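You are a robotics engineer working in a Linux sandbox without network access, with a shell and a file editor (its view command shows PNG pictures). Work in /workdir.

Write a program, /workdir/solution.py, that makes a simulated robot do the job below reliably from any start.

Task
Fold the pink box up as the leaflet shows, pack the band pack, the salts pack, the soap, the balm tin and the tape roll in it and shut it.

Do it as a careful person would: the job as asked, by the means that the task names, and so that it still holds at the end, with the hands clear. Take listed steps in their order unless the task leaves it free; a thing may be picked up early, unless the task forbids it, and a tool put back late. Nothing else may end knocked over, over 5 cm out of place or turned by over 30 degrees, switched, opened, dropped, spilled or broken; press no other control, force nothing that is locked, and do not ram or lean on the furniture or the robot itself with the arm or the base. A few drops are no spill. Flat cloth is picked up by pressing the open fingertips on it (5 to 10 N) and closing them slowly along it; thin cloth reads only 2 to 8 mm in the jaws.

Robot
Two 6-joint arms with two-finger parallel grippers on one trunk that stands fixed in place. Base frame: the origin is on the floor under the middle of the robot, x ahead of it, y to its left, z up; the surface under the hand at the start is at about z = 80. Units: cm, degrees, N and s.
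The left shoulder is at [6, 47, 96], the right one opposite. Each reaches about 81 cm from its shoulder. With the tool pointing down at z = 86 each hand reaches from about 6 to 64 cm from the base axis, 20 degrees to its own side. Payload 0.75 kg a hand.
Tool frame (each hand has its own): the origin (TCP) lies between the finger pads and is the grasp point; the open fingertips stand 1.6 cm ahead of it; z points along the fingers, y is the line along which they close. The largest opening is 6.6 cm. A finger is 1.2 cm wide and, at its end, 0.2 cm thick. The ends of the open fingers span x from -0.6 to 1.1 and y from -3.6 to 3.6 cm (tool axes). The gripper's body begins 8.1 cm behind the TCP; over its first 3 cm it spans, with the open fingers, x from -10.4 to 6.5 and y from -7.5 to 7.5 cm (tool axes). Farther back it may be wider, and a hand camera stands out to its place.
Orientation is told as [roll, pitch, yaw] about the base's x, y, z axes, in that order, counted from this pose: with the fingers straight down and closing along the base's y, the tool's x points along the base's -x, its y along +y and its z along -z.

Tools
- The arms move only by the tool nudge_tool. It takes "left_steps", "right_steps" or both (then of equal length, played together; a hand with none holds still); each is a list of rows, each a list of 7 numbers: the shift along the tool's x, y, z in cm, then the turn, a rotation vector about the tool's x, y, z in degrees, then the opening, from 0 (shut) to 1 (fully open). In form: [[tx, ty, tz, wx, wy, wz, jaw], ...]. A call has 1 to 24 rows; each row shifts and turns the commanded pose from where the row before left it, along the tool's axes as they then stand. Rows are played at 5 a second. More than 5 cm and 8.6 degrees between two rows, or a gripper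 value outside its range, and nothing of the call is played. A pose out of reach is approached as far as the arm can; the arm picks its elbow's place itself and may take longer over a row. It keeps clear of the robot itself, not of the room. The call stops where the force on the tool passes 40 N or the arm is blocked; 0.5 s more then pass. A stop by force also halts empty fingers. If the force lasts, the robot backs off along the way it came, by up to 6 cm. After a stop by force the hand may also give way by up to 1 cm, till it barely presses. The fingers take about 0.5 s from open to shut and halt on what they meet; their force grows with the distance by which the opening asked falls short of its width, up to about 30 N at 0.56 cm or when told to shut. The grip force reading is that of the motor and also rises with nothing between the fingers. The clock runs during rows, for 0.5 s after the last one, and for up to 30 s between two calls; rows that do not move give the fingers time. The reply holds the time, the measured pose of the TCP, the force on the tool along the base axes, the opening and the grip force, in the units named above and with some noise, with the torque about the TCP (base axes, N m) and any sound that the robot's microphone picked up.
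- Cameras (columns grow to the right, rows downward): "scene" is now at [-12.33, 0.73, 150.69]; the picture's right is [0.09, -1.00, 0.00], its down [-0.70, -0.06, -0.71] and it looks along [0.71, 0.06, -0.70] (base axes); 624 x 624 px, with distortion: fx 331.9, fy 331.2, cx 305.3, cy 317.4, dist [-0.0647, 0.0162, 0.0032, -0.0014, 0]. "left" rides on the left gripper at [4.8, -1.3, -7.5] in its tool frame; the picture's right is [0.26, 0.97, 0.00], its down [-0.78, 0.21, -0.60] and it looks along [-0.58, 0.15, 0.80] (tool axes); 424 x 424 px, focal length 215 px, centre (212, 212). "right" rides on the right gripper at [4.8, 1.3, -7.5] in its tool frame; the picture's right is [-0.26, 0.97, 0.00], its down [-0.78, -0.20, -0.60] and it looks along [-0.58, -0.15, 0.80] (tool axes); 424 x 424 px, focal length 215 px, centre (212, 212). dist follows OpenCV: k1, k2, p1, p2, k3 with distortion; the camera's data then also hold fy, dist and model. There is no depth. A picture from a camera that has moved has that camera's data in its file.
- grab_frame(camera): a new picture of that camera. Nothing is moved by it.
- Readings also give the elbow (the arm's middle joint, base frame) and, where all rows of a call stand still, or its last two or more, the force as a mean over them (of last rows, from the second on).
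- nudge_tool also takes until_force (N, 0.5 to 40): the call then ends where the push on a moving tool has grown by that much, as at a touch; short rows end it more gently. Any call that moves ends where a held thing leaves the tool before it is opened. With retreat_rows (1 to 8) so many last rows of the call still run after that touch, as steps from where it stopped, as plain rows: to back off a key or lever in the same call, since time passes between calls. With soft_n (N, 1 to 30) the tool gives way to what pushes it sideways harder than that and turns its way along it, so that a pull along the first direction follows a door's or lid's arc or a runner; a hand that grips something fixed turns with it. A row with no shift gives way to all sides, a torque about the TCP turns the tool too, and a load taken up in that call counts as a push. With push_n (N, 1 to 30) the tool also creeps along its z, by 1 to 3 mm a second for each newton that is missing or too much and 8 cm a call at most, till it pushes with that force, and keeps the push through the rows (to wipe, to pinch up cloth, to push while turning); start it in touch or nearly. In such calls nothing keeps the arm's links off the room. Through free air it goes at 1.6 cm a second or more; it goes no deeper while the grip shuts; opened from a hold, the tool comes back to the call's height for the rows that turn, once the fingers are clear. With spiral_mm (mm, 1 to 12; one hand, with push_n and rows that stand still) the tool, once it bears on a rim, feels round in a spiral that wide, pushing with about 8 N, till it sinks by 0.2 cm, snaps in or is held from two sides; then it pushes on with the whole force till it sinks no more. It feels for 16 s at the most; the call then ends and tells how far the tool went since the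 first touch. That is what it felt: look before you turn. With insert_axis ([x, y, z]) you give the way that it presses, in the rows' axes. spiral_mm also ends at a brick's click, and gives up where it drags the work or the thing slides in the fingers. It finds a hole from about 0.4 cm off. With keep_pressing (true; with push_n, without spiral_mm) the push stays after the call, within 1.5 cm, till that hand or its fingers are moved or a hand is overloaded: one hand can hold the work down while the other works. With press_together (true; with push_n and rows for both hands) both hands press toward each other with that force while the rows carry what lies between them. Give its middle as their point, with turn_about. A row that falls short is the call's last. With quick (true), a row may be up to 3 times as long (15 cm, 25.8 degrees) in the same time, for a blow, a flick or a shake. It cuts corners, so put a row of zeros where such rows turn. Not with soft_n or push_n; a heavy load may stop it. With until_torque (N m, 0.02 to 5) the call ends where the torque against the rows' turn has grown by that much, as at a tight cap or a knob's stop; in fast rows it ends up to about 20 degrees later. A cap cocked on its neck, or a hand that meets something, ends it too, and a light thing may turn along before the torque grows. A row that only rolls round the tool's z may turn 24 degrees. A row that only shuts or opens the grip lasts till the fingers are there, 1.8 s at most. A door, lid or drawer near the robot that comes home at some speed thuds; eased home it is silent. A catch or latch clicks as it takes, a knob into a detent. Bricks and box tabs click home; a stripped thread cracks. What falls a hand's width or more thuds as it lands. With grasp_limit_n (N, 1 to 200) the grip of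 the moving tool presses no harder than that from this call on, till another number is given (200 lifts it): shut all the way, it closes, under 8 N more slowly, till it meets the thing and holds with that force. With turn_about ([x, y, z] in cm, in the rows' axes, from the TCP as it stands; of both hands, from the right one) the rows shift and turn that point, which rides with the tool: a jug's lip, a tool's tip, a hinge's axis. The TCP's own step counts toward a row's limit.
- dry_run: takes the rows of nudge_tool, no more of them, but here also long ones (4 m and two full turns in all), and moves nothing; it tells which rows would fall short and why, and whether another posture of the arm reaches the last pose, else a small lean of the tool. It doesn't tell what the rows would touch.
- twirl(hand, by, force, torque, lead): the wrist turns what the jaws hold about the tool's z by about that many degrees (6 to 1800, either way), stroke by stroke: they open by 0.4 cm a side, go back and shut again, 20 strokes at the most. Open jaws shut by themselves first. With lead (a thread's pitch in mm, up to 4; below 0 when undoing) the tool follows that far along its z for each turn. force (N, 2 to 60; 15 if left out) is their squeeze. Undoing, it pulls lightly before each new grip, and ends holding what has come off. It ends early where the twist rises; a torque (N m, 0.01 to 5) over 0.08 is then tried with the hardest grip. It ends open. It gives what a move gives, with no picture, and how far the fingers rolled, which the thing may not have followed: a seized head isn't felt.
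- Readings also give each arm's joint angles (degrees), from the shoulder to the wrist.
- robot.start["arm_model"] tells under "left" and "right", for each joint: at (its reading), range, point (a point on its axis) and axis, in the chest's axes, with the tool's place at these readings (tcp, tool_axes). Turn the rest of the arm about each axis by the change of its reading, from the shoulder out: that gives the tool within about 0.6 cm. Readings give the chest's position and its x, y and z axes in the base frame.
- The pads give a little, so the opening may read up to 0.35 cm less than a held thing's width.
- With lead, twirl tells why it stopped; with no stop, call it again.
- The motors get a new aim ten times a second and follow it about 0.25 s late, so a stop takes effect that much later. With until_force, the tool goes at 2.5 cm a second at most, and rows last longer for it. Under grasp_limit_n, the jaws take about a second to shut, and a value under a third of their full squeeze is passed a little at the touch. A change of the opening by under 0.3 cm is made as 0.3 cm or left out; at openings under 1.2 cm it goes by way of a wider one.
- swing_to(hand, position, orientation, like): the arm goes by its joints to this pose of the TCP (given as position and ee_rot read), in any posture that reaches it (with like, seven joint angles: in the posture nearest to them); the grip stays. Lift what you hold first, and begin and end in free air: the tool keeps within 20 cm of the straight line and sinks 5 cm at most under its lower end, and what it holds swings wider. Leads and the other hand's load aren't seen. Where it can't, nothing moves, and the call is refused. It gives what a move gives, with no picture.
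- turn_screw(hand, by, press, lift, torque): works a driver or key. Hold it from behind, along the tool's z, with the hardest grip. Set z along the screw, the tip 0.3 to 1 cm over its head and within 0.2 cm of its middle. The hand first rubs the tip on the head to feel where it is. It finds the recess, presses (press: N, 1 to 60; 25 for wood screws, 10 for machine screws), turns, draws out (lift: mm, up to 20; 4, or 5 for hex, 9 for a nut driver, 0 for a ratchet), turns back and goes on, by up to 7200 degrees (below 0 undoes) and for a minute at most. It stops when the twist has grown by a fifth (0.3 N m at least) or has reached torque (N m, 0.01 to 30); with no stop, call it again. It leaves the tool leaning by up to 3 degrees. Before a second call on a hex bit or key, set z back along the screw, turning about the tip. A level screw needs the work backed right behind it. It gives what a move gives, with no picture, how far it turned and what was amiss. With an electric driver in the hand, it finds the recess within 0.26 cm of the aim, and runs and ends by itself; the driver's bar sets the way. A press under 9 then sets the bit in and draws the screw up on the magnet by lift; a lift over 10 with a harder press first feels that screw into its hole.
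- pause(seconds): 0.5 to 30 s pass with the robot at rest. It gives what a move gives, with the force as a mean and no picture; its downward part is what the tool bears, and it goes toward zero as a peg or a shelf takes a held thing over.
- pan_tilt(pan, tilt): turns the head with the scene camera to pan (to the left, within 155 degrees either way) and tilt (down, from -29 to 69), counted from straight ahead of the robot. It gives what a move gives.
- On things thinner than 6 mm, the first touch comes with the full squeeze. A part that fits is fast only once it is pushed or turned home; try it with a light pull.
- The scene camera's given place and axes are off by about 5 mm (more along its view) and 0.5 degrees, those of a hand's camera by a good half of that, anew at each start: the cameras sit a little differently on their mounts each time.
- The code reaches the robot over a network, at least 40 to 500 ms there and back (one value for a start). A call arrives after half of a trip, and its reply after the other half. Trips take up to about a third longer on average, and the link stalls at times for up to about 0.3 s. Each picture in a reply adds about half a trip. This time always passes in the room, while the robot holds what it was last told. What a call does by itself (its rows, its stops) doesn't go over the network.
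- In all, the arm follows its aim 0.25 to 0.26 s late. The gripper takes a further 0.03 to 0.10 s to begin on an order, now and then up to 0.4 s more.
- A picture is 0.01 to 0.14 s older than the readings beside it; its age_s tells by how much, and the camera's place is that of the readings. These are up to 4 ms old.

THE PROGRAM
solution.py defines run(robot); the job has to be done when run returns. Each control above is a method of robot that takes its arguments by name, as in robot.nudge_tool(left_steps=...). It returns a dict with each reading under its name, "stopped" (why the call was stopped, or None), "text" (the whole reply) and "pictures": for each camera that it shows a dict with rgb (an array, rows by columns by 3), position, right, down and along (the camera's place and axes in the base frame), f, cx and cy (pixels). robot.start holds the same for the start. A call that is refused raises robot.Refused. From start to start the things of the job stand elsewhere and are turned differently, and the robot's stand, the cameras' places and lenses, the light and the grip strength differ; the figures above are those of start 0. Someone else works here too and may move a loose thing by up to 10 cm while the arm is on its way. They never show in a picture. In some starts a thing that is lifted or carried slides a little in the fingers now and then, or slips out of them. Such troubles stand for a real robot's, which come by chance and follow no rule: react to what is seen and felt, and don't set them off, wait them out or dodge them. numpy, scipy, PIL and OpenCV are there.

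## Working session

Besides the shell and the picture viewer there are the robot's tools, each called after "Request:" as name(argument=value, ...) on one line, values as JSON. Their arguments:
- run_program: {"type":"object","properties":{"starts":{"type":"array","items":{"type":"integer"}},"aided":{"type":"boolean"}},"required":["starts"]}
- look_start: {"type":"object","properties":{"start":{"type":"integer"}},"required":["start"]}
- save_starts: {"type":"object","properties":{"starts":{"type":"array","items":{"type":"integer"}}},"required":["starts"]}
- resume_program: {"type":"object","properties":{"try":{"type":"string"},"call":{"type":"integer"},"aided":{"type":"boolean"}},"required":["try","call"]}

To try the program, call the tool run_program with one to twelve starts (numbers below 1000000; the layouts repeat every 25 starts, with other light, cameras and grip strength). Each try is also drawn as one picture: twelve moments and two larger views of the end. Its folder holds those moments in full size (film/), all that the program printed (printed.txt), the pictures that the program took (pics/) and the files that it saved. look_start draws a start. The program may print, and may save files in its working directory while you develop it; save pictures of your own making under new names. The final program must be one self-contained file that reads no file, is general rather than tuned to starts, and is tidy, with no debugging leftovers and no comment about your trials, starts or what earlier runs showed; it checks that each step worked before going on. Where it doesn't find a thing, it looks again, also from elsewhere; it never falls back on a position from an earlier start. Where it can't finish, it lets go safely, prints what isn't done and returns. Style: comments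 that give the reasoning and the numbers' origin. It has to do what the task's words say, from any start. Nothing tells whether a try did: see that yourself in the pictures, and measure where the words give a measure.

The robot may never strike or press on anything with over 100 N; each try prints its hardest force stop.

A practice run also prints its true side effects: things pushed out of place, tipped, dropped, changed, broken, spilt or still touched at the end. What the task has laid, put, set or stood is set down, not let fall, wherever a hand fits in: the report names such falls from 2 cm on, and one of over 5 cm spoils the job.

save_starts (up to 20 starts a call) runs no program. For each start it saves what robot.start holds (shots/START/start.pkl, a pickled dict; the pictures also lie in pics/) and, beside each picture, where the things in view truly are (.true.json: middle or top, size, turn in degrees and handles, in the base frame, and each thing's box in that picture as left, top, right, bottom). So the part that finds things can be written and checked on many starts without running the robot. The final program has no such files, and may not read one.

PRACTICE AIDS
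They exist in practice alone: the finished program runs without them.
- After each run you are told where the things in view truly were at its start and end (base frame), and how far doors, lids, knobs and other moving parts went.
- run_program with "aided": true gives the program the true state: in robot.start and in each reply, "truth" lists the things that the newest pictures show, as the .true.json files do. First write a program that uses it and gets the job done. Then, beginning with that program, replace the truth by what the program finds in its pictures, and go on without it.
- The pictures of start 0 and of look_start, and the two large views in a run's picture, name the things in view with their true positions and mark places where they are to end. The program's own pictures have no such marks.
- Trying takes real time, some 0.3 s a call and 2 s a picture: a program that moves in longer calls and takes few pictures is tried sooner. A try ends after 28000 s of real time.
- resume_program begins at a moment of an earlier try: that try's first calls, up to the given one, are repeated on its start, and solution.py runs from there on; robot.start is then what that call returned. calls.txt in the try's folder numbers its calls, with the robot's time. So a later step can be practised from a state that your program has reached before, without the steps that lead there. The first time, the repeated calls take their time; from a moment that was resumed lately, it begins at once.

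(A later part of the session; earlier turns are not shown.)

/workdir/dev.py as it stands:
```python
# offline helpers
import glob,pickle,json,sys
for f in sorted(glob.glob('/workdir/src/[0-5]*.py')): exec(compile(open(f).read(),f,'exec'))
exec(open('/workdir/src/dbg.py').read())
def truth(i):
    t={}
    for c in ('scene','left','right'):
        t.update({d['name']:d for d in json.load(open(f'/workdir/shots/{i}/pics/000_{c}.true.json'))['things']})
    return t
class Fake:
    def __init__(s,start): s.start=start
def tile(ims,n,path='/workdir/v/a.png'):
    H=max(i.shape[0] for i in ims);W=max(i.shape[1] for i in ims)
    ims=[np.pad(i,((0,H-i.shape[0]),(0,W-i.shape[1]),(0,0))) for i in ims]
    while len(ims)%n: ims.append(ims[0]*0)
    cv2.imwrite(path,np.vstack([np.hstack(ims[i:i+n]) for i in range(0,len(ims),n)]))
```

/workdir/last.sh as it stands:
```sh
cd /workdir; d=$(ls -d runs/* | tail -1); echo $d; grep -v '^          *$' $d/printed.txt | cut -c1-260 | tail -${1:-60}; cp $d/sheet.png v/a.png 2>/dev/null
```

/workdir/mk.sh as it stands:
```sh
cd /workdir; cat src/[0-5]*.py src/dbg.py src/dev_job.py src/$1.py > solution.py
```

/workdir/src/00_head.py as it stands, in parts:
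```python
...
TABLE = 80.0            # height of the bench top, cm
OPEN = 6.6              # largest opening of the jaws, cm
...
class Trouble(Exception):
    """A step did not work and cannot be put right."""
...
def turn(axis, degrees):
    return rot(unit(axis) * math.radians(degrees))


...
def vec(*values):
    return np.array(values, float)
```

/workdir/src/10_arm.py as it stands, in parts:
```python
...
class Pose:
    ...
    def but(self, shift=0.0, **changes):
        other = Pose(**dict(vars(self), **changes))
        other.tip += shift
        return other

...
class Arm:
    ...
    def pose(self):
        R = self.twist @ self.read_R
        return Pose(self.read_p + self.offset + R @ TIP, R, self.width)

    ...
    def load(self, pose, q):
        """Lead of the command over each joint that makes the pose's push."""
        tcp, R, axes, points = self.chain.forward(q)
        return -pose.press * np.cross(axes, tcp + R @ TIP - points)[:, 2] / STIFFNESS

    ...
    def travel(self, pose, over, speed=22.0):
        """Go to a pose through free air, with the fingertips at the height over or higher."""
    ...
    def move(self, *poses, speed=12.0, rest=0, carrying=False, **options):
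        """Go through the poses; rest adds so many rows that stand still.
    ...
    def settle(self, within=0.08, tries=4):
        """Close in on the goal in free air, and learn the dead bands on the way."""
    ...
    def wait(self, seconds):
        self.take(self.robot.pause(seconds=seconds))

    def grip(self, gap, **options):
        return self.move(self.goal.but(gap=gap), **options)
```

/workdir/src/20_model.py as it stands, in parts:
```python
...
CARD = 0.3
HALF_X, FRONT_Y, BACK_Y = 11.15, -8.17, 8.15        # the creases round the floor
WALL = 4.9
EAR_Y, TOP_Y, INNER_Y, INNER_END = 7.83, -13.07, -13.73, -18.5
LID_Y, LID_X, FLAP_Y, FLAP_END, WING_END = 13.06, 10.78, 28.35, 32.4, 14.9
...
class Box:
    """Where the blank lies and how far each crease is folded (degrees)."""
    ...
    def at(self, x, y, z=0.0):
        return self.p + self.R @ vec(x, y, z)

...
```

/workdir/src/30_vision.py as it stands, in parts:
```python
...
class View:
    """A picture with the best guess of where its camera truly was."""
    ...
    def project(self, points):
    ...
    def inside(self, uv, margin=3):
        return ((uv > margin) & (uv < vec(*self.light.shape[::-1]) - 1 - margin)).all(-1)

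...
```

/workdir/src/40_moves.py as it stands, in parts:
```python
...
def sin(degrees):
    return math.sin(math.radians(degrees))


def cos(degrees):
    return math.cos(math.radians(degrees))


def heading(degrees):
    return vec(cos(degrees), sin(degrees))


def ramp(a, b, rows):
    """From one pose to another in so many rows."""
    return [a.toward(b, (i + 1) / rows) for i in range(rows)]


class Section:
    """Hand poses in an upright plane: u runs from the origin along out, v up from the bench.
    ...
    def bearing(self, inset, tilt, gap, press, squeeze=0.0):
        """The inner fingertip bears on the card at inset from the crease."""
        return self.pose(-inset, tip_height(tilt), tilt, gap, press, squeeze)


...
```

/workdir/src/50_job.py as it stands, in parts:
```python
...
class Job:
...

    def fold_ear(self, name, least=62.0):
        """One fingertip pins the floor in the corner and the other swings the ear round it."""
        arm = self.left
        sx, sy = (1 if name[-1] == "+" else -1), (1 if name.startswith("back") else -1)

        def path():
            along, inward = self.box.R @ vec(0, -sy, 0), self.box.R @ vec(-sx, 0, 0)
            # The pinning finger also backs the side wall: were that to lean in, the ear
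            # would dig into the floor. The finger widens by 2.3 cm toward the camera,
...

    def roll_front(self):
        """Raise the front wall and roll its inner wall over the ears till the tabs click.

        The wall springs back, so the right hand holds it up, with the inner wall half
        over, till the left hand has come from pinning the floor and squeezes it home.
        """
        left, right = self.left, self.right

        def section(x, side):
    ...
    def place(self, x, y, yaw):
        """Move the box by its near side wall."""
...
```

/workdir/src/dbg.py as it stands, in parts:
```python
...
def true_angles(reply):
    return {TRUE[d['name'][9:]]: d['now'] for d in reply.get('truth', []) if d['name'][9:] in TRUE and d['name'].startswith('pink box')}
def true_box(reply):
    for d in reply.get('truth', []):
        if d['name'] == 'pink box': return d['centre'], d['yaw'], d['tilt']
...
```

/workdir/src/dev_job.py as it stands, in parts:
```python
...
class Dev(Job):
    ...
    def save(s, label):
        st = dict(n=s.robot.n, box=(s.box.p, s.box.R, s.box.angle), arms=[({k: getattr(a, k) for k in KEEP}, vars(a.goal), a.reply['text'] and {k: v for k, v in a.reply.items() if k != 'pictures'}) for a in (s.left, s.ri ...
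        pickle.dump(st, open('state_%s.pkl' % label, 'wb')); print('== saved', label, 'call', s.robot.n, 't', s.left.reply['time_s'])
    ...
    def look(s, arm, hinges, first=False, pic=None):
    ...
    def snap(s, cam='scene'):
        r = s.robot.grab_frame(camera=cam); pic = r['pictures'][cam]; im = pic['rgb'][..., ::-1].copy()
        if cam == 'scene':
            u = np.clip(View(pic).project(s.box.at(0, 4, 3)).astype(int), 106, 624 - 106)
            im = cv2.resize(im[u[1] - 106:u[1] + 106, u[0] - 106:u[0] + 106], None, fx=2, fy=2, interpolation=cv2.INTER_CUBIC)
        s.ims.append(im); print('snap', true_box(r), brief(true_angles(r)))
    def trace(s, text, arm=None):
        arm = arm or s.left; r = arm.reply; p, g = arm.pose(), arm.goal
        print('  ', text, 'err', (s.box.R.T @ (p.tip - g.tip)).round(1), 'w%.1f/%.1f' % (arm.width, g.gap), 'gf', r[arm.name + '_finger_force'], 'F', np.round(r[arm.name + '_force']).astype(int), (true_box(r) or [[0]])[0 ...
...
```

```bash
cd /workdir
python - <<'EOF'
p='src/50_job.py'; s=open(p).read()
a=s.index("    def fold_ear"); b=s.index("    def roll_front")
s=s[:a]+'''    def fold_ear(self, name, least):
        """One fingertip pins the floor in the corner and the other swings the ear round it."""
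        arm = self.left
        sx, sy = (1 if name[-1] == "+" else -1), (1 if name.startswith("back") else -1)

        def path():
            along, inward = self.box.R @ vec(0, -sy, 0), self.box.R @ vec(-sx, 0, 0)
            # The pinning finger also backs the side wall: were that to lean in, the ear
            # would dig into the floor. The finger widens by 2.3 cm toward the camera,
            # which faces the robot, so at the far wall it stands closer and leans.
            side = 1 if np.cross(-along, Z) @ (self.box.R @ X) < 0 else -1
            a, b, lean = (3.4, 1.2, 7.0 * sy) if sx > 0 else (3.4, 1.7, 0.0)
            swing = ((55, 6.5), (32, 6.5), (10, 6.5), (-10, 6.1), (-28, 5.3), (-44, 4.2),
                     (-56, 3.0), (-62, 1.7), (-64, 0.4))
            if self.box.angle[name] > 62:
                # The ear ends against the pin, so a pin farther along bends it more.
                a, b, lean = 4.5, 1.9, 0.0
                swing = ((0, 6.6), (-8, 5.3), (-22, 4.3), (-38, 3.2), (-52, 1.9), (-64, 0.3))
            pin = self.box.at(sx * HALF_X, sy * EAR_Y) + a * along + b * inward
            return [Section(pin, -cos(t) * along - sin(t) * inward, side, lean).bearing(0, 3, gap, 9)
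                    for t, gap in swing]

        for attempt in range(5):
            arm.travel(path()[0].but(7 * Z, press=0), TABLE + 7)
            self.look(arm, [name, "side" + name[-1]])
            if self.box.angle[name] >= least:
                return
            poses = path()
            arm.move(poses[0].but(6 * Z, press=0), poses[0].but(0.8 * Z, press=0))
            done = arm.move(*ramp(arm.goal, poses[0], 2), *poses[1:], speed=6, rest=10, grasp_limit_n=9)
            self.trace("ear")
            if done and len(poses) < 9:
                arm.wait(10)
            if done:
                arm.move(*[p.but(press=4) for p in poses[-2:-5:-1]])
            arm.move(arm.goal.but(0.6 * Z, press=0), arm.goal.but(7 * Z, press=0))
            arm.grip(OPEN)
        raise Trouble("the %s would not fold" % name)

'''+s[b:]
open(p,'w').write(s)
EOF
cat > src/x10.py <<'EOF'
def script(J):
    J.load('038_start16', 'wings')
    L, R = J.left, J.right
    def ang(t):
        a = true_angles(J.robot.last); print(t, true_box(J.robot.last), {k: a.get(k) for k in ('back', 'lid', 'flap', 'wing-', 'wing+', 'back ear-')})
    J.fold_ear('back ear-', 86)
    J.place(39.5, 22, 0)
    J.fold_ear('back ear+', 86); J.save('ears2')
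    tilt = -42
    def notch(up, off, press=0.0, gap=2.0):
        lower = vec(CARD / 2 + off, CARD / 2 + up)
        return Section(J.box.at(-5, FRONT_Y), J.box.R @ -Y, -1).pose(*(lower - gap * heading(tilt)), tilt, gap, press)
    L.move(L.goal.but(6 * Z + 10 * Y))
    R.travel(notch(8, 2.6, gap=OPEN), TABLE + 8)
    J.look(R, [])
    R.move(notch(6.5, 0.3)); R.settle(0.2, 3)
    R.move(notch(4.5, 0.1, gap=2.2), notch(3.0, 0.0, 12, gap=2.2), speed=3); J.trace('notch', R); J.save('notch')
    def point(b, l, r, h):
        return vec(0, CARD / 2) + WALL * heading(b) + r * heading(b + l) + h * heading(b + l + 90)
    def holding(b, side, gap=0.0, l=0):
        u, v = point(b, l, 5.5, 1.8)
        s = Section(J.box.at(LID_X, BACK_Y + u), J.box.R @ X, side, 0)
        p = s.pose(-gap / 2, v, 0, gap)
        return p.but(R=turn(J.box.R @ X, min(b + l - 25, 55)) @ p.R)
    ls = 1
    L.travel(holding(0, ls, OPEN).but(8 * Z), TABLE + 12)
    J.look(L, ['wing+'])
    L.move(holding(0, ls, 4).but(4 * Z), holding(0, ls, 4)); L.move(holding(0, ls, 0), rest=3, grasp_limit_n=200)
    for b in (15, 30, 45, 60, 75, 85):
        L.move(holding(b, ls), speed=6); ang('lift %d' % b)
    J.snap(); L.wait(8)
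    L.move(*[holding(b, ls) for b in (75, 60, 45)], speed=6); ang('back'); L.move(holding(45, ls, 4))
    L.move(L.goal.but(-8 * L.goal.R[:, 2])); ang('free'); J.snap(); J.save('raised')
EOF
sh mk.sh x10
```

```text
(no output)
```

Request:
resume_program(try="038_start16", call=455, aided=true)

```text
start 16: the program ran to its end; ended at 1045 s after 45 calls; force stops 0; side effects: none; picture: runs/041_start16/film.png
truly, at the start (base frame, cm): pink box middle [49.6, 24.3, 80.1], turned -3.0 degrees; band pack middle [48.5, -4.4, 81.5], turned -87.0 degrees; pink box inside top [49.6, 24.5, 80.3], turned -3.0 degrees; salts pack middle [41.1, -4.2, 81.6], turned -94.0 degrees; soap middle [33.8, -4.3, 81.3], turned -88.0 degrees; balm tin middle [45.0, -14.2, 81.3], turned -90.0 degrees; tape roll middle [36.5, -14.2, 81.6], turned -90.0 degrees; dark goods tray middle [41.0, -9.0, 80.5], turned -90.0 degrees; add key middle [58.1, -10.5, 85.9], slid to -0.0 (shut 0.0, open 0.2); start key middle [58.1, -14.5, 85.9], slid to -0.0 (shut 0.0, open 0.2); pink box left front ear middle [35.4, 14.3, 80.1], turned to -0.0 degrees (shut 90.0, open 0.0); pink box left side middle [36.0, 25.0, 80.1], turned to 0.0 degrees (shut 90.0, open 0.0); clear key middle [58.1, -18.5, 85.9], slid to -0.0 (shut 0.0, open 0.2); hold timer middle [57.5, -14.5, 82.9], turned -90.0 degrees; pink box left back ear middle [36.6, 35.6, 80.1], turned to 0.0 degrees (shut 90.0, open 0.0); strap ring middle [54.7, -24.5, 80.2], turned 0.0 degrees
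truly, at the end (base frame, cm): pink box middle [34.1, 19.4, 80.2], turned -56.0 degrees; band pack middle [48.5, -4.4, 81.5], turned -87.0 degrees; pink box inside top [34.2, 19.5, 80.3], turned -56.0 degrees; salts pack middle [41.1, -4.2, 81.6], turned -94.0 degrees; soap middle [33.8, -4.3, 81.3], turned -88.0 degrees; balm tin middle [45.0, -14.2, 81.3], turned -90.0 degrees; tape roll middle [36.5, -14.2, 81.6], turned -90.0 degrees; pink box left back ear middle [36.0, 30.8, 82.6], turned to 86.3 degrees (shut 90.0, open 0.0); pink box left side middle [27.8, 28.6, 82.6], turned to 89.8 degrees (shut 90.0, open 0.0); pink box back wall middle [42.9, 25.3, 80.2], turned to -0.0 degrees (shut 90.0, open 0.0); pink box wall top middle [27.5, 15.0, 85.0], turned to 94.9 degrees (shut 90.0, open 0.0); pink box front wall middle [27.3, 14.8, 82.6], turned to 89.4 degrees (shut 90.0, open 0.0); pink box left lid wing middle [45.7, 39.7, 82.0], turned to 103.0 degrees (shut 90.0, open 0.0); pink box right back ear middle [46.0, 17.2, 82.6], turned to 72.5 degrees (shut 90.0, open 0.0); pink box lid middle [51.2, 31.0, 80.1], turned to 0.0 degrees (shut 90.0, open 0.0); pink box right side middle [40.3, 10.1, 82.6], turned to 90.5 degrees (shut 90.0, open 0.0)
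truly, parts that move: add key slides from 0 (shut) to 2 (open) mm: -0 at the start, -0 to -0 on the way, -0 at the end; start key slides from 0 (shut) to 2 (open) mm: -0 at the start, -0 to -0 on the way, -0 at the end; pink box left front ear turns from 90 (shut) to 0 (open) degrees: -0 at the start, -0 to -0 on the way, -0 at the end; pink box left side turns from 90 (shut) to 0 (open) degrees: 0 at the start, 0 to 91.3 on the way, 89.8 at the end; clear key slides from 0 (shut) to 2 (open) mm: -0 at the start, -0 to -0 on the way, -0 at the end; pink box left back ear turns from 90 (shut) to 0 (open) degrees: 0 at the start, 0 to 144.6 on the way, 86.3 at the end; pink box left lid wing turns from 90 (shut) to 0 (open) degrees: 103.2 at the start, 103 to 103.2 on the way, 103 at the end; pink box lid flap turns from 90 (shut) to 0 (open) degrees: 99.9 at the start, 99.7 to 99.9 on the way, 99.7 at the end
```

```bash
cd /workdir && sh last.sh 50
```

```text
runs/041_start16
look 457 q0.88 114 tw [-2.1  0.3  4.2] box [46.2 24.2] 3.1 ([46.1, 24.2], 3.0) back ear-=74 side-=91
   ear err [-0.4 -0.  -0. ] w0.4/0.3 gf 0.0 F [0 1 5] [42.9, 21.0] backE-=135
look 466 q0.84 128 tw [-2.4  0.4  4.4] box [44.  21.9] -9.1 ([43.9, 21.9], -9.0) back ear-=79 side-=90
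   ear err [-0.4 -0.2  0.1] w0.3/0.3 gf 2.9 F [ 3 -3  9] [40.7, 19.7] backE-=141
look 475 q0.86 129 tw [-2.6  0.7  4.6] box [41.6 20.5] -21.1 ([41.6, 20.5], -21.0) back ear-=83 side-=90
   STOP 477 stopped in row 24 (left hand): the held thing left the tool; the commanded pose is now the measured one
   ear err [-0.1 -0.1  0.2] w0.2/0.3 gf 29.6 F [-13   3  22] [38.6, 19.4] backE-=140
look 484 q0.89 132 tw [-2.6  0.9  4.6] box [38.6 19.3] -34.9 ([38.6, 19.3], -35.0) back ear-=84 side-=90
   ear err [-0.2 -0.6  0.2] w0.3/0.3 gf 2.2 F [ 2 -3 12] [35.5, 18.9] backE-=144
look 493 q0.90 132 tw [-2.5  1.   4.2] box [36.4 19.2] -44.9 ([36.4, 19.2], -45.0) back ear-=85 side-=90
   ear err [-0.1 -0.7  0.2] w0.3/0.3 gf 3.9 F [ 1 -3 13] [33.4, 19.1] backE-=145
Traceback (most recent call last):
  File "solution.py", line 1207, in run
    try: script(J)
         ~~~~~~^^^
  File "solution.py", line 1216, in script
    J.fold_ear('back ear-', 86)
    ~~~~~~~~~~^^^^^^^^^^^^^^^^^
  File "solution.py", line 994, in fold_ear
    raise Trouble("the %s would not fold" % name)
<run_path>.Trouble: the back ear- would not fold
```

```bash
cd /workdir && python - <<'EOF'
p='src/50_job.py'; s=open(p).read()
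s=s.replace("""                # The ear ends against the pin, so a pin farther along bends it more.
                a, b, lean = 4.5, 1.9, 0.0
                swing = ((0, 6.6), (-8, 5.3), (-22, 4.3), (-38, 3.2), (-52, 1.9), (-64, 0.3))
""","""                # To go farther, the ear has to pass the pin, and ends at the finger's back.
                a, b, lean = 3.6, 5.8, 0.0
                swing = ((16, 6.5), (24, 5.1), (38, 3.9), (56, 3.1), (74, 2.8), (84, 2.7))
""")
s=s.replace("""            if done and len(poses) < 9:
                arm.wait(10)
""","")
open(p,'w').write(s)
EOF
sh mk.sh x10
```

```text
(no output)
```

Request:
resume_program(try="038_start16", call=455, aided=true)

```text
start 16: the program ran to its end; ended at 966 s after 31 calls; force stops 0; side effects: none; picture: runs/042_start16/film.png
truly, at the start (base frame, cm): pink box middle [49.6, 24.3, 80.1], turned -3.0 degrees; band pack middle [48.5, -4.4, 81.5], turned -87.0 degrees; pink box inside top [49.6, 24.5, 80.3], turned -3.0 degrees; salts pack middle [41.1, -4.2, 81.6], turned -94.0 degrees; soap middle [33.8, -4.3, 81.3], turned -88.0 degrees; balm tin middle [45.0, -14.2, 81.3], turned -90.0 degrees; tape roll middle [36.5, -14.2, 81.6], turned -90.0 degrees; dark goods tray middle [41.0, -9.0, 80.5], turned -90.0 degrees; add key middle [58.1, -10.5, 85.9], slid to -0.0 (shut 0.0, open 0.2); start key middle [58.1, -14.5, 85.9], slid to -0.0 (shut 0.0, open 0.2); pink box left front ear middle [35.4, 14.3, 80.1], turned to -0.0 degrees (shut 90.0, open 0.0); pink box left side middle [36.0, 25.0, 80.1], turned to 0.0 degrees (shut 90.0, open 0.0); clear key middle [58.1, -18.5, 85.9], slid to -0.0 (shut 0.0, open 0.2); hold timer middle [57.5, -14.5, 82.9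], turned -90.0 degrees; pink box left back ear middle [36.6, 35.6, 80.1], turned to 0.0 degrees (shut 90.0, open 0.0); strap ring middle [54.7, -24.5, 80.2], turned 0.0 degrees
truly, at the end (base frame, cm): pink box middle [40.0, 22.4, 80.2], turned -1.0 degrees; band pack middle [48.5, -4.4, 81.5], turned -87.0 degrees; pink box inside top [40.0, 22.6, 80.3], turned -1.0 degrees; salts pack middle [41.1, -4.2, 81.6], turned -94.0 degrees; soap middle [33.8, -4.3, 81.3], turned -88.0 degrees; balm tin middle [45.0, -14.2, 81.3], turned -90.0 degrees; tape roll middle [36.5, -14.2, 81.6], turned -90.0 degrees; pink box right lid wing middle [51.0, 43.2, 82.0], turned to 96.5 degrees (shut 90.0, open 0.0); pink box lid middle [40.5, 43.1, 80.1], turned to 0.0 degrees (shut 90.0, open 0.0); pink box right back ear middle [48.6, 29.7, 82.6], turned to 97.4 degrees (shut 90.0, open 0.0); pink box lid flap middle [40.7, 50.4, 82.1], turned to 99.8 degrees (shut 90.0, open 0.0); pink box back wall middle [40.3, 33.0, 80.2], turned to -0.0 degrees (shut 90.0, open 0.0); pink box left lid wing middle [30.3, 43.7, 82.0], turned to 103.1 degrees (shut 90.0, open 0.0); pink box left back ear middle [31.9, 30.3, 82.5], turned to 93.1 degrees (shut 90.0, open 0.0); pink box right side middle [51.2, 22.1, 82.6], turned to 89.7 degrees (shut 90.0, open 0.0); pink box left side middle [28.9, 22.7, 82.6], turned to 91.3 degrees (shut 90.0, open 0.0)
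truly, parts that move: add key slides from 0 (shut) to 2 (open) mm: -0 at the start, -0 to -0 on the way, -0 at the end; start key slides from 0 (shut) to 2 (open) mm: -0 at the start, -0 to -0 on the way, -0 at the end; pink box left front ear turns from 90 (shut) to 0 (open) degrees: -0 at the start, -0 to -0 on the way, -0 at the end; pink box left side turns from 90 (shut) to 0 (open) degrees: 0 at the start, 0 to 91.3 on the way, 91.3 at the end; clear key slides from 0 (shut) to 2 (open) mm: -0 at the start, -0 to -0 on the way, -0 at the end; pink box left back ear turns from 90 (shut) to 0 (open) degrees: 0 at the start, 0 to 162.4 on the way, 93.1 at the end; pink box left lid wing turns from 90 (shut) to 0 (open) degrees: 103.2 at the start, 103.1 to 103.2 on the way, 103.1 at the end; pink box lid flap turns from 90 (shut) to 0 (open) degrees: 99.9 at the start, 99.8 to 99.9 on the way, 99.8 at the end
```

```bash
cd /workdir && sh last.sh 50
```

```text
runs/042_start16
look 457 q0.79 120 tw [-2.4  0.1  4. ] box [46.2 24.2] 3.1 ([46.1, 24.2], 3.0) back ear-=74 side-=91
   ear err [-0.2  0.1  0.1] w2.5/2.7 gf 0.0 F [-12  10  20] [46.1, 24.0] backE-=162
look 465 q0.85 119 tw [-2.4  0.2  4.3] box [46.1 24. ] 3.9 ([46.1, 24.0], 4.0) back ear-=93 side-=91
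look 467 q0.77 44 tw [-2.2  0.1  4.7] box [46.1 24. ] 4.0 ([46.1, 24.0], 4.0) side-=91
look 475 q0.83 45 tw [-1.9  0.2  4.6] box [39.9 22.4] 1.1 ([39.9, 22.4], 1.0) side-=91
look 477 q0.85 50 tw [-2.6 -0.1  4.3] box [39.9 22.4] 1.1 ([39.9, 22.4], 1.0) back ear+=73 side+=90
   ear err [ 0.  -0.3 -0.1] w2.7/2.7 gf 0.0 F [ 8  0 29] [40.0, 22.4] backE+=166
look 485 q0.81 47 tw [-2.2  0.1  4. ] box [40.  22.4] -0.9 ([40.0, 22.4], -1.0) back ear+=97 side+=90
== saved ears2 call 485 t 964.0
Traceback (most recent call last):
  File "solution.py", line 1205, in run
    try: script(J)
         ~~~~~~^^^
  File "solution.py", line 1222, in script
    R.travel(notch(8, 2.6, gap=OPEN), TABLE + 8)
    ~~~~~~~~^^^^^^^^^^^^^^^^^^^^^^^^^^^^^^^^^^^^
  File "solution.py", line 254, in travel
    raise Trouble("a pose is out of the %s arm's reach" % self.name)
<run_path>.Trouble: a pose is out of the right arm's reach
```

```bash
cd /workdir && python - <<'EOF'
p='src/x10.py'; s=open(p).read()
s=s.replace("J.load('038_start16', 'wings')","J.load('042_start16', 'ears2')")
s=s.replace("""    J.fold_ear('back ear-', 86)
    J.place(39.5, 22, 0)
    J.fold_ear('back ear+', 86); J.save('ears2')
""","")
s=s.replace("J.box.at(-5, FRONT_Y)","J.box.at(-7.5, FRONT_Y)")
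open(p,'w').write(s)
EOF
sh mk.sh x10
```

```text
(no output)
```

Request:
resume_program(try="042_start16", call=485, aided=true)

```text
start 16: the program ran to its end; ended at 1020 s after 29 calls; force stops 0; side effects: kit box front is still touched; kit box inner is still touched; picture: runs/043_start16/film.png
truly, at the start (base frame, cm): pink box middle [49.6, 24.3, 80.1], turned -3.0 degrees; band pack middle [48.5, -4.4, 81.5], turned -87.0 degrees; pink box inside top [49.6, 24.5, 80.3], turned -3.0 degrees; salts pack middle [41.1, -4.2, 81.6], turned -94.0 degrees; soap middle [33.8, -4.3, 81.3], turned -88.0 degrees; balm tin middle [45.0, -14.2, 81.3], turned -90.0 degrees; tape roll middle [36.5, -14.2, 81.6], turned -90.0 degrees; dark goods tray middle [41.0, -9.0, 80.5], turned -90.0 degrees; add key middle [58.1, -10.5, 85.9], slid to -0.0 (shut 0.0, open 0.2); start key middle [58.1, -14.5, 85.9], slid to -0.0 (shut 0.0, open 0.2); pink box left front ear middle [35.4, 14.3, 80.1], turned to -0.0 degrees (shut 90.0, open 0.0); pink box left side middle [36.0, 25.0, 80.1], turned to 0.0 degrees (shut 90.0, open 0.0); clear key middle [58.1, -18.5, 85.9], slid to -0.0 (shut 0.0, open 0.2); hold timer middle [57.5, -14.5, 82.9], turned -90.0 degrees; pink box left back ear middle [36.6, 35.6, 80.1], turned to 0.0 degrees (shut 90.0, open 0.0); strap ring middle [54.7, -24.5, 80.2], turned 0.0 degrees
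truly, at the end (base frame, cm): pink box middle [39.2, 21.1, 82.5], turned -3.0 degrees; band pack middle [48.5, -4.4, 81.5], turned -87.0 degrees; pink box inside top [39.2, 21.3, 82.6], turned -3.0 degrees; salts pack middle [41.1, -4.2, 81.6], turned -94.0 degrees; soap middle [33.8, -4.3, 81.3], turned -88.0 degrees; tape roll middle [36.5, -14.2, 81.6], turned -90.0 degrees; pink box front wall middle [38.8, 12.6, 82.5], turned to 89.5 degrees (shut 90.0, open 0.0); pink box inner wall middle [38.8, 13.3, 82.7], turned to 84.2 degrees (shut 90.0, open 0.0); pink box right lid wing middle [50.6, 37.7, 91.9], turned to 89.4 degrees (shut 90.0, open 0.0); pink box wall top middle [38.8, 12.2, 84.9], turned to 95.0 degrees (shut 90.0, open 0.0); pink box left side middle [28.1, 20.9, 84.8], turned to 91.3 degrees (shut 90.0, open 0.0); pink box right back ear middle [47.9, 27.2, 86.9], turned to 97.5 degrees (shut 90.0, open 0.0); pink box lid middle [40.0, 39.3, 90.4], turned to 42.1 degrees (shut 90.0, open 0.0); pink box lid flap middle [40.2, 43.1, 96.9], turned to 99.2 degrees (shut 90.0, open 0.0); pink box left back ear middle [31.1, 28.2, 86.9], turned to 92.9 degrees (shut 90.0, open 0.0); pink box back wall middle [39.6, 31.4, 84.9], turned to -13.7 degrees (shut 90.0, open 0.0)
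truly, parts that move: add key slides from 0 (shut) to 2 (open) mm: -0 at the start, -0 to -0 on the way, -0 at the end; start key slides from 0 (shut) to 2 (open) mm: -0 at the start, -0 to -0 on the way, -0 at the end; pink box left front ear turns from 90 (shut) to 0 (open) degrees: -0 at the start, -0 to -0 on the way, -0 at the end; pink box left side turns from 90 (shut) to 0 (open) degrees: 0 at the start, 0 to 91.3 on the way, 91.3 at the end; clear key slides from 0 (shut) to 2 (open) mm: -0 at the start, -0 to -0 on the way, -0 at the end; pink box left back ear turns from 90 (shut) to 0 (open) degrees: 0 at the start, 0 to 162.4 on the way, 92.9 at the end; pink box left lid wing turns from 90 (shut) to 0 (open) degrees: 103.2 at the start, 103.1 to 103.2 on the way, 103.1 at the end; pink box lid flap turns from 90 (shut) to 0 (open) degrees: 99.9 at the start, 99.2 to 99.9 on the way, 99.2 at the end
```

```bash
cd /workdir && sh last.sh 50
```

```text
runs/043_start16
look 489 q0.90 77 tw [-1.8 -1.5  2.3] box [40.  22.4] -1.0 ([40.0, 22.4], -1.0) 
   notch err [-0.4 -0.8 -2.9] w2.1/2.2 gf 0.1 F [ 0  0 14] [39.8, 21.3] 
== saved notch call 494 t 966.0
look 496 q0.05 5 tw [-2.2  0.1  4. ] box [39.8 21.4] -1.0 ([39.8, 21.3], -1.0) wing+=96
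lift 15 ([40.0, 21.1, 82.1], -2.0, 14) {'back': -12.7, 'lid': 7.0, 'flap': 99.7, 'wing-': None, 'wing+': 90.4, 'back ear-': None}
lift 30 ([40.0, 21.1, 82.1], -2.0, 14) {'back': -12.8, 'lid': 21.0, 'flap': 99.7, 'wing-': None, 'wing+': 90.2, 'back ear-': None}
lift 45 ([40.1, 21.0, 82.1], -3.0, 14) {'back': -10.0, 'lid': 34.0, 'flap': 99.7, 'wing-': None, 'wing+': 89.6, 'back ear-': None}
lift 60 ([40.2, 20.9, 82.2], -3.0, 15) {'back': -12.5, 'lid': 59.9, 'flap': 99.7, 'wing-': None, 'wing+': 89.1, 'back ear-': None}
lift 75 ([40.2, 20.9, 82.2], -3.0, 15) {'back': -11.5, 'lid': 92.9, 'flap': None, 'wing-': None, 'wing+': 89.5, 'back ear-': None}
   STOP 504 stopped in row 2 (right hand): the held thing left the tool; the commanded pose is now the measured one
   STOP 505 stopped in row 1 (right hand): the held thing left the tool; the commanded pose is now the measured one
lift 85 ([39.3, 20.5, 82.5], -6.0, 15) {'back': -7.5, 'lid': 107.4, 'flap': None, 'wing-': None, 'wing+': 87.1, 'back ear-': None}
snap ([39.3, 20.5, 82.5], -6.0, 15) wing+=87 backE+=98 inner=84 front=90 top=95 side-=91 lid=107 side+=90 back=-8 flap=100
   STOP 509 stopped in row 5 (right hand): the held thing left the tool; the commanded pose is now the measured one
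back ([39.2, 21.2, 82.0], -2.0, 13) {'back': -15.2, 'lid': 76.9, 'flap': 99.2, 'wing-': None, 'wing+': 89.4, 'back ear-': None}
   STOP 511 stopped in row 1 (right hand): the held thing left the tool; the commanded pose is now the measured one
free ([39.2, 21.1, 82.5], -3.0, 16) {'back': -13.7, 'lid': 42.1, 'flap': 99.2, 'wing-': None, 'wing+': 89.4, 'back ear-': 92.9}
snap ([39.2, 21.1, 82.5], -3.0, 16) front=90 inner=84 wing+=89 top=95 side-=91 backE+=98 lid=42 flap=99 backE-=93 back=-14
== saved raised call 514 t 1019.6
```

View /workdir/v/a.png

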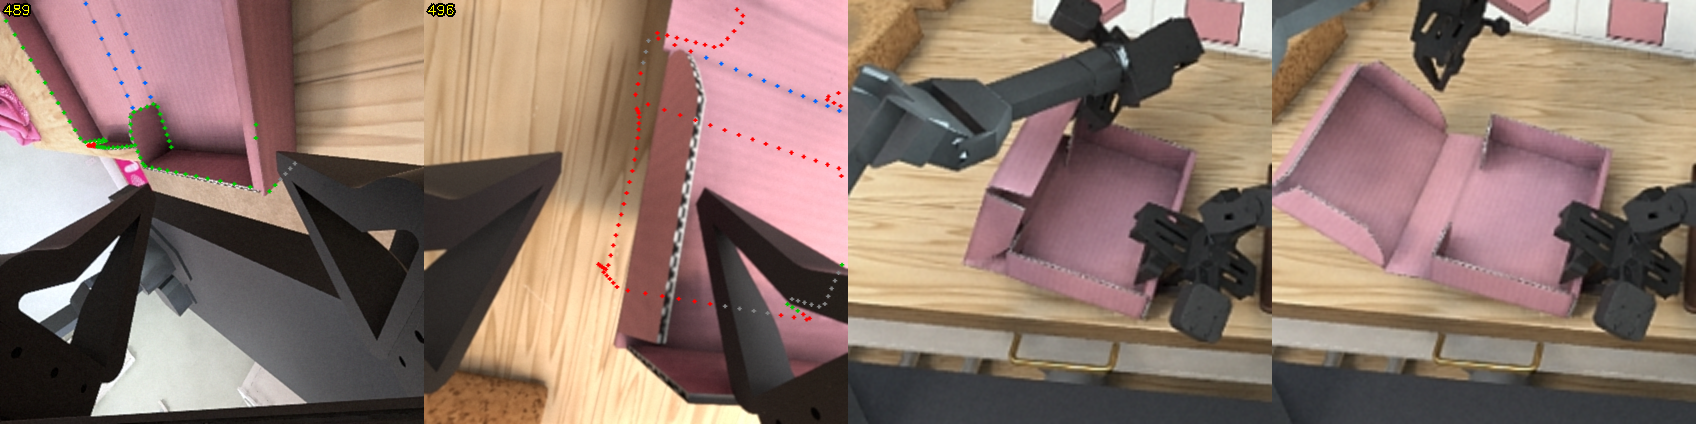

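```bash
cd /workdir
cat > t2.py <<'EOF'
from dev import *
G=['band pack','salts pack','soap','balm tin','tape roll']
for i in range(25):
    t=truth(i); tr=[v for k,v in t.items() if 'tray' in k]; b=t['pink box']
    s='%2d box %2.0f,%2.0f %3.0f|'%(i,*b['centre'][:2],b['yaw'])
    s+=' tray %2.0f,%3.0f %4.0f %s|'%(*tr[0]['centre'][:2],tr[0]['yaw'],tr[0]['size'][:2]) if tr else ' no tray|'
    for g in G:
        d=t.get(g)
        if not d: s+=' ?'; continue
        x,y=d['centre'][:2]; s+=' %2.0f,%3.0f'%(x,y)+('@%3.0f'%(d['yaw']%180) if 'pack' in g or g=='soap' else '')+' L%2.0f R%2.0f;'%(np.hypot(x-6,y-47),np.hypot(x-6,y+47))
    print(s)
print({g:sorted({tuple(truth(i)[g]['size']) for i in range(25) if g in truth(i)}) for g in G})
print(sorted({k for i in range(25) for k in truth(i) if 'tray' in k}))
EOF
python t2.py
```

```text
 0 box 44,25 -34| tray 35, -9  -87 [20.0, 23.0]| 43, -4@ 96 L63 R56; 35, -4@ 89 L59 R52; 28, -5@ 95 L56 R48; 40,-14 L70 R47; 31,-14 L66 R41;
 1 box 47,27  32| tray 36, -4  -90 [20.0, 23.0]| 44,  1@ 93 L60 R61; 36,  1@ 86 L55 R56; 29,  1@ 92 L52 R53; 40, -9 L66 R51; 32, -9 L62 R46;
 2 box 45,24   1| tray 46, -9  -90 [20.0, 23.0]| 54, -4@ 93 L70 R64; 46, -4@ 86 L65 R59; 39, -4@ 92 L61 R54; 50,-14 L75 R55; 42,-14 L71 R48;
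 3 box 44,36  -7| tray 41,  1  -90 [20.0, 23.0]| 48,  6@ 93 L59 R68; 41,  6@ 86 L54 R63; 34,  6@ 92 L50 R60; 45, -4 L64 R58; 36, -4 L60 R53;
 4 box 51,28 -13| tray 45, -3  -90 [20.0, 23.0]| 53,  1@ 93 L65 R67; 46,  1@ 86 L60 R62; 38,  1@ 92 L56 R58; 49, -9 L71 R58; 41, -9 L66 R52;
 5 box 41,27   3| tray 36, -9  -90 [20.0, 23.0]| 44, -4@ 93 L64 R57; 36, -4@ 86 L59 R52; 29, -4@ 92 L56 R48; 40,-14 L70 R47; 32,-14 L66 R42;
 6 box 40,20 -32| tray 34,-20   -9 [20.0, 23.0]| 30,-12@174 L64 R43; 29,-19@167 L70 R36; 28,-26@173 L76 R30; 39,-17 L72 R45; 38,-25 L79 R39;
 7 box 57,33   8| tray 46,  1  -90 [20.0, 23.0]| 54,  6@ 93 L63 R71; 46,  6@ 86 L57 R66; 39,  6@ 92 L53 R62; 50, -4 L68 R61; 42, -4 L62 R56;
 8 box 45,22   6| tray 35,-11  176 [20.0, 23.0]| 39,-19@179 L74 R44; 40,-12@172 L68 R49; 40, -4@178 L62 R55; 30,-15 L66 R40; 30, -6 L59 R47;
 9 box 45,28   7| tray 34, -6   -1 [20.0, 23.0]| 30,  2@  2 L51 R54; 29, -5@175 L57 R48; 29,-13@  1 L64 R41; 39, -2 L59 R56; 39,-10 L66 R50;
10 box 49,11  -8| tray 40,-21  -90 [20.0, 23.0]| 47,-16@ 93 L75 R51; 40,-16@ 86 L72 R46; 32,-16@ 92 L68 R41; 44,-26 L82 R43; 35,-26 L79 R36;
11 box 42,20  20| tray 36,-14  -90 [20.0, 23.0]| 44, -9@ 93 L68 R53; 36, -9@ 86 L64 R48; 29, -9@ 92 L61 R44; 40,-19 L74 R44; 32,-19 L71 R38;
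12 box 38,16 -12| tray 36,-20  -91 [20.0, 23.0]| 43,-15@ 92 L72 R49; 36,-15@ 85 L69 R44; 29,-15@ 91 L66 R39; 40,-25 L79 R40; 31,-25 L76 R34;
13 box 41,32   8| tray 41, -4  -90 [20.0, 23.0]| 48,  1@ 93 L63 R64; 41,  1@ 86 L58 R59; 34,  1@ 92 L54 R55; 45, -9 L68 R54; 36, -9 L64 R49;
14 box 48,23 -30| tray 45,-10  -90 [20.0, 23.0]| 52, -6@ 93 L70 R62; 45, -6@ 86 L65 R57; 38, -6@ 92 L61 R52; 49,-16 L76 R53; 40,-15 L71 R47;
15 box 45,36  -1| tray 45,  1  -88 [20.0, 23.0]| 52,  6@ 95 L62 R70; 45,  6@ 88 L56 R66; 38,  6@ 94 L52 R61; 49, -4 L67 R61; 40, -4 L62 R55;
16 box 50,24  -3| tray 41, -9  -90 [20.0, 23.0]| 48, -4@ 93 L67 R60; 41, -4@ 86 L62 R55; 34, -4@ 92 L58 R51; 45,-14 L73 R51; 36,-14 L68 R45;
17 box 44,21  21| tray 40,-14  -92 [20.0, 23.0]| 48, -9@ 91 L70 R57; 41, -9@ 84 L66 R52; 33, -8@ 90 L62 R47; 44,-19 L76 R47; 36,-18 L72 R41;
18 box 45,18   6| tray 40,-20    7 [20.0, 23.0]| 34,-13@ 10 L66 R44; 35,-20@  3 L73 R39; 36,-27@  9 L80 R36; 44,-15 L73 R50; 45,-24 L81 R46;
19 box 45,25  14| tray 36, -9  -90 [20.0, 23.0]| 44, -4@ 93 L64 R57; 36, -4@ 86 L59 R52; 29, -4@ 92 L56 R48; 40,-14 L70 R47; 32,-14 L66 R42;
20 box 50,35   5| no tray| 53,  6@ 91 L62 R71; 45,  7@ 84 L56 R66; 38,  7@ 90 L51 R63; 49, -4 L66 R61; 40, -3 L61 R56;
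21 box 50,26  36| tray 46, -9  -90 [20.0, 23.0]| 54, -4@ 93 L70 R64; 46, -4@ 86 L65 R59; 39, -4@ 92 L61 R54; 50,-14 L75 R55; 42,-14 L71 R48;
22 box 40,24  11| tray 36, -9  -92 [20.0, 23.0]| 43, -4@ 91 L63 R57; 36, -4@ 84 L59 R52; 28, -4@ 90 L55 R49; 39,-14 L69 R47; 31,-14 L66 R42;
23 box 41,20  -2| tray 34,-20 -179 [20.0, 23.0]| 39,-28@  4 L81 R38; 39,-20@177 L75 R42; 39,-13@  3 L68 R47; 29,-24 L75 R32; 29,-16 L67 R39;
24 box 52,17  21| tray 41,-14  -90 [20.0, 23.0]| 48, -9@ 93 L71 R57; 41, -9@ 86 L66 R52; 34, -9@ 92 L63 R47; 45,-19 L77 R48; 36,-19 L73 R41;
{'band pack': [(7.0, 4.0, 2.2)], 'salts pack': [(5.6, 4.0, 2.4)], 'soap': [(6.2, 3.6, 1.9)], 'balm tin': [(4.4, 4.4, 1.9)], 'tape roll': [(4.7, 4.5, 2.5)]}
['dark goods tray']
```

```bash
cd /workdir && cat > t2.py <<'EOF'
from dev import *
ims=[]
for i in (0,2,3,6,8,10,13,17,20,23):
    st=pickle.load(open(f'shots/{i}/start.pkl','rb')); t=truth(i)
    c=np.mean([t[g]['centre'] for g in ('band pack','soap','balm tin','tape roll')],0)
    v=View(st['pictures']['scene']); u=v.project(c).astype(int)
    a=cv2.resize(v.rgb[u[1]-53:u[1]+53,u[0]-53:u[0]+53,::-1],(318,318),interpolation=cv2.INTER_CUBIC)
    b=cv2.resize(st['pictures']['right']['rgb'][...,::-1],(318,318),interpolation=cv2.INTER_AREA)
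    ims.append(np.vstack([a,b]))
tile(ims,5)
EOF
python t2.py
```

```text
(no output)
```

View /workdir/v/a.png

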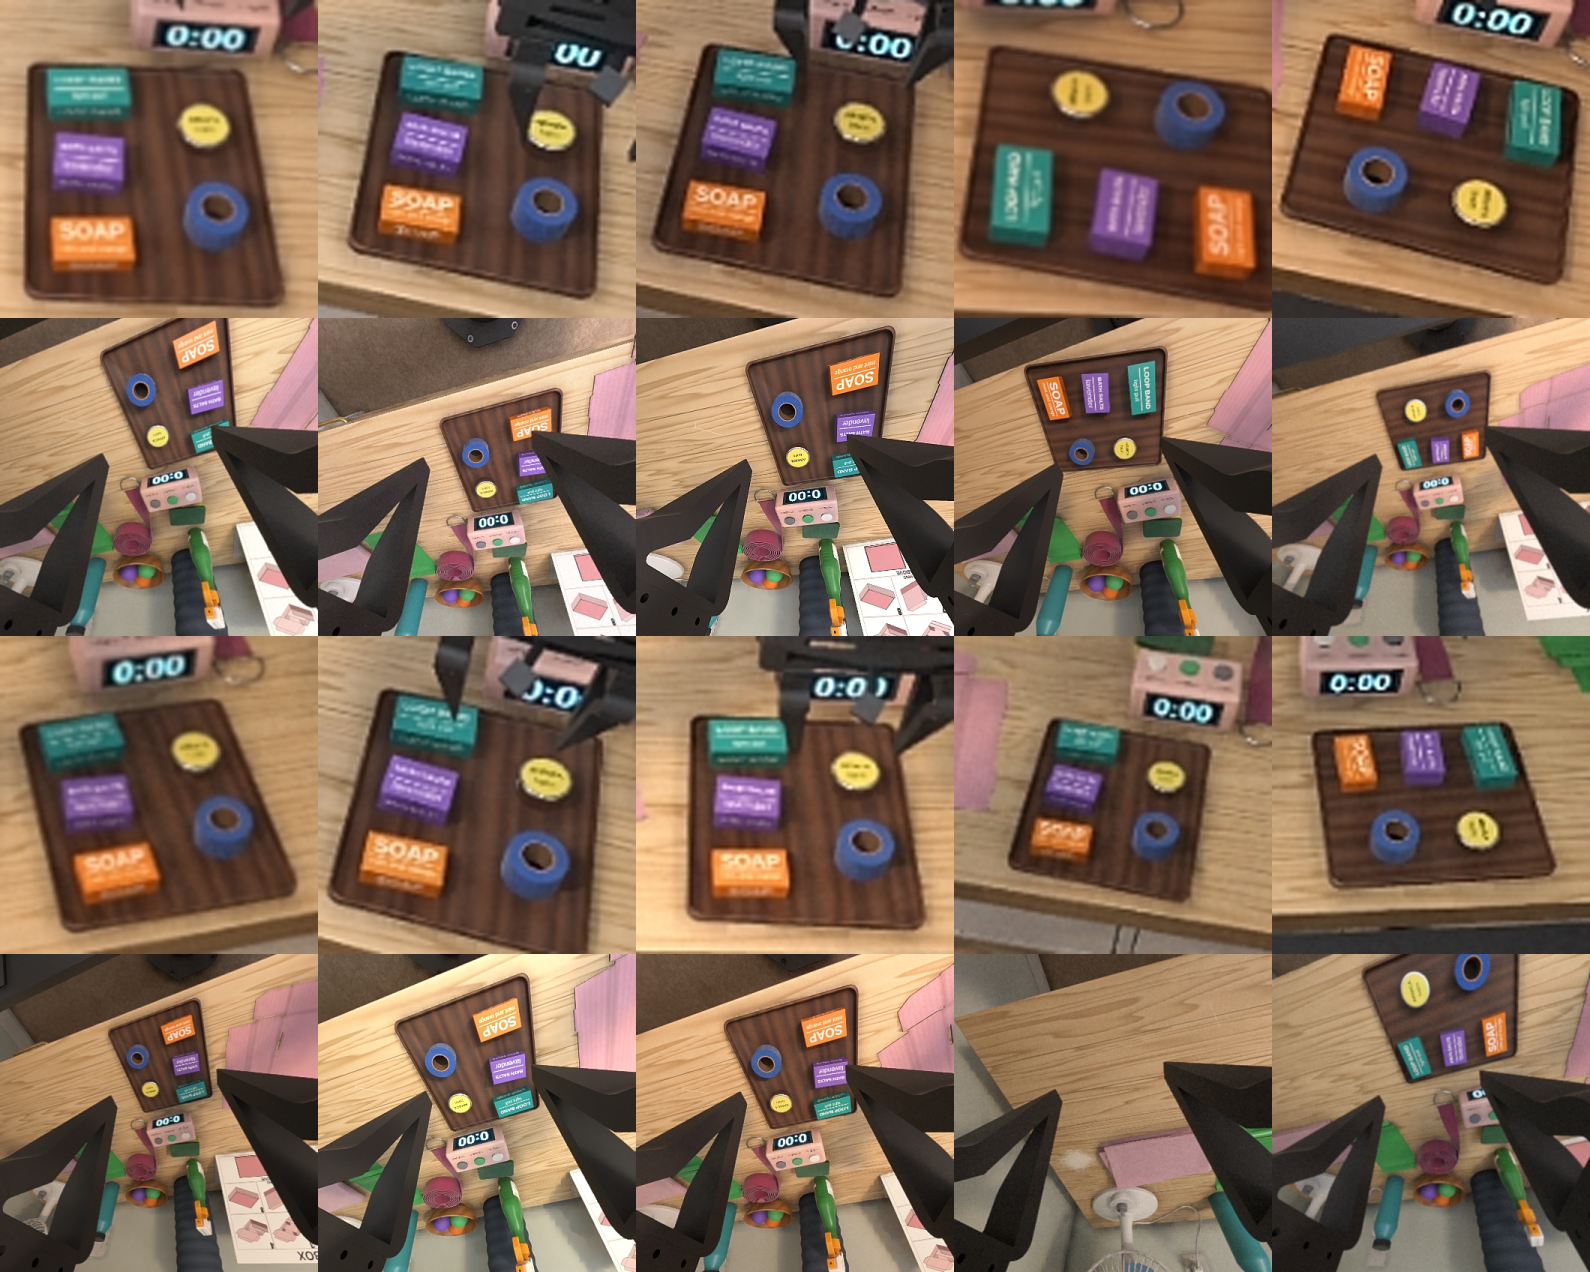

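```bash
cd /workdir && cat > t2.py <<'EOF'
from dev import *
G=['band pack','salts pack','soap','balm tin','tape roll']
acc={}
for i in range(25):
    st=pickle.load(open(f'shots/{i}/start.pkl','rb')); t=truth(i)
    for cam in ('scene',):
        v=View(st['pictures'][cam]); hsv=cv2.cvtColor(v.rgb.astype(np.float32)/255,cv2.COLOR_RGB2HSV)
        b=np.percentile(hsv[...,2],90)
        def add(k,P,top=False):
            uv=v.project(np.array(P)); 
            if not v.inside(uv).all(): return
            s=hsv[uv[:,1].round().astype(int),uv[:,0].round().astype(int)]*[1,1,1/b]
            if top: s=s[s[:,1]*s[:,2]>=np.percentile(s[:,1]*s[:,2],60)]
            acc.setdefault(k,[]).append(np.median(s,0))
        g=np.stack(np.meshgrid(np.linspace(-1,1,9),np.linspace(-1,1,9)),-1).reshape(-1,2)
        for k in G:
            d=t[k]; add(k,np.c_[d['centre'][:2]+g*1.7,np.full(81,d['foot_top_z'][1])],True)
        c=np.mean([t[k]['centre'] for k in G[1:2]+G[3:]*1+G[1:2]],0); add('tray',np.c_[c[:2]+g*1.0,np.full(81,80.4)])
        B=Box(*t['pink box']['centre'][:2],t['pink box']['yaw']); add('pink',[B.at(-5+3*a,3*b_) for a,b_ in g]); add('bench',[B.at(-14+a,-17+b_) for a,b_ in g])
for k,a in acc.items():
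    a=np.array(a); print(k,len(a),'H',np.percentile(a[:,0],[0,10,50,90,100]).round(),'S',np.percentile(a[:,1],[0,10,50,90,100]).round(2),'V',np.percentile(a[:,2],[0,10,50,90,100]).round(2))
EOF
python t2.py
```

```text
band pack 25 H [165. 168. 174. 182. 183.] S [0.43 0.49 0.55 0.61 0.63] V [0.49 0.55 0.64 0.74 0.77]
salts pack 25 H [258. 262. 273. 283. 289.] S [0.37 0.38 0.42 0.45 0.45] V [0.54 0.68 0.77 0.88 0.92]
soap 25 H [23. 25. 26. 30. 30.] S [0.56 0.63 0.72 0.77 0.79] V [0.99 1.   1.07 1.12 1.17]
balm tin 25 H [42. 45. 49. 52. 58.] S [0.47 0.54 0.59 0.63 0.65] V [0.73 0.91 1.03 1.08 1.14]
tape roll 25 H [ 23. 222. 224. 227. 228.] S [0.4  0.43 0.47 0.53 0.58] V [0.32 0.52 0.6  0.68 0.72]
tray 25 H [ 17.  17.  19. 165. 287.] S [0.39 0.42 0.49 0.54 0.57] V [0.23 0.28 0.35 0.42 0.47]
pink 25 H [  1.   3. 353. 357. 358.] S [0.21 0.27 0.29 0.35 0.37] V [0.83 0.89 1.02 1.08 1.12]
bench 25 H [23. 27. 31. 36. 38.] S [0.25 0.3  0.39 0.46 0.49] V [0.23 0.48 0.92 1.06 1.07]
```

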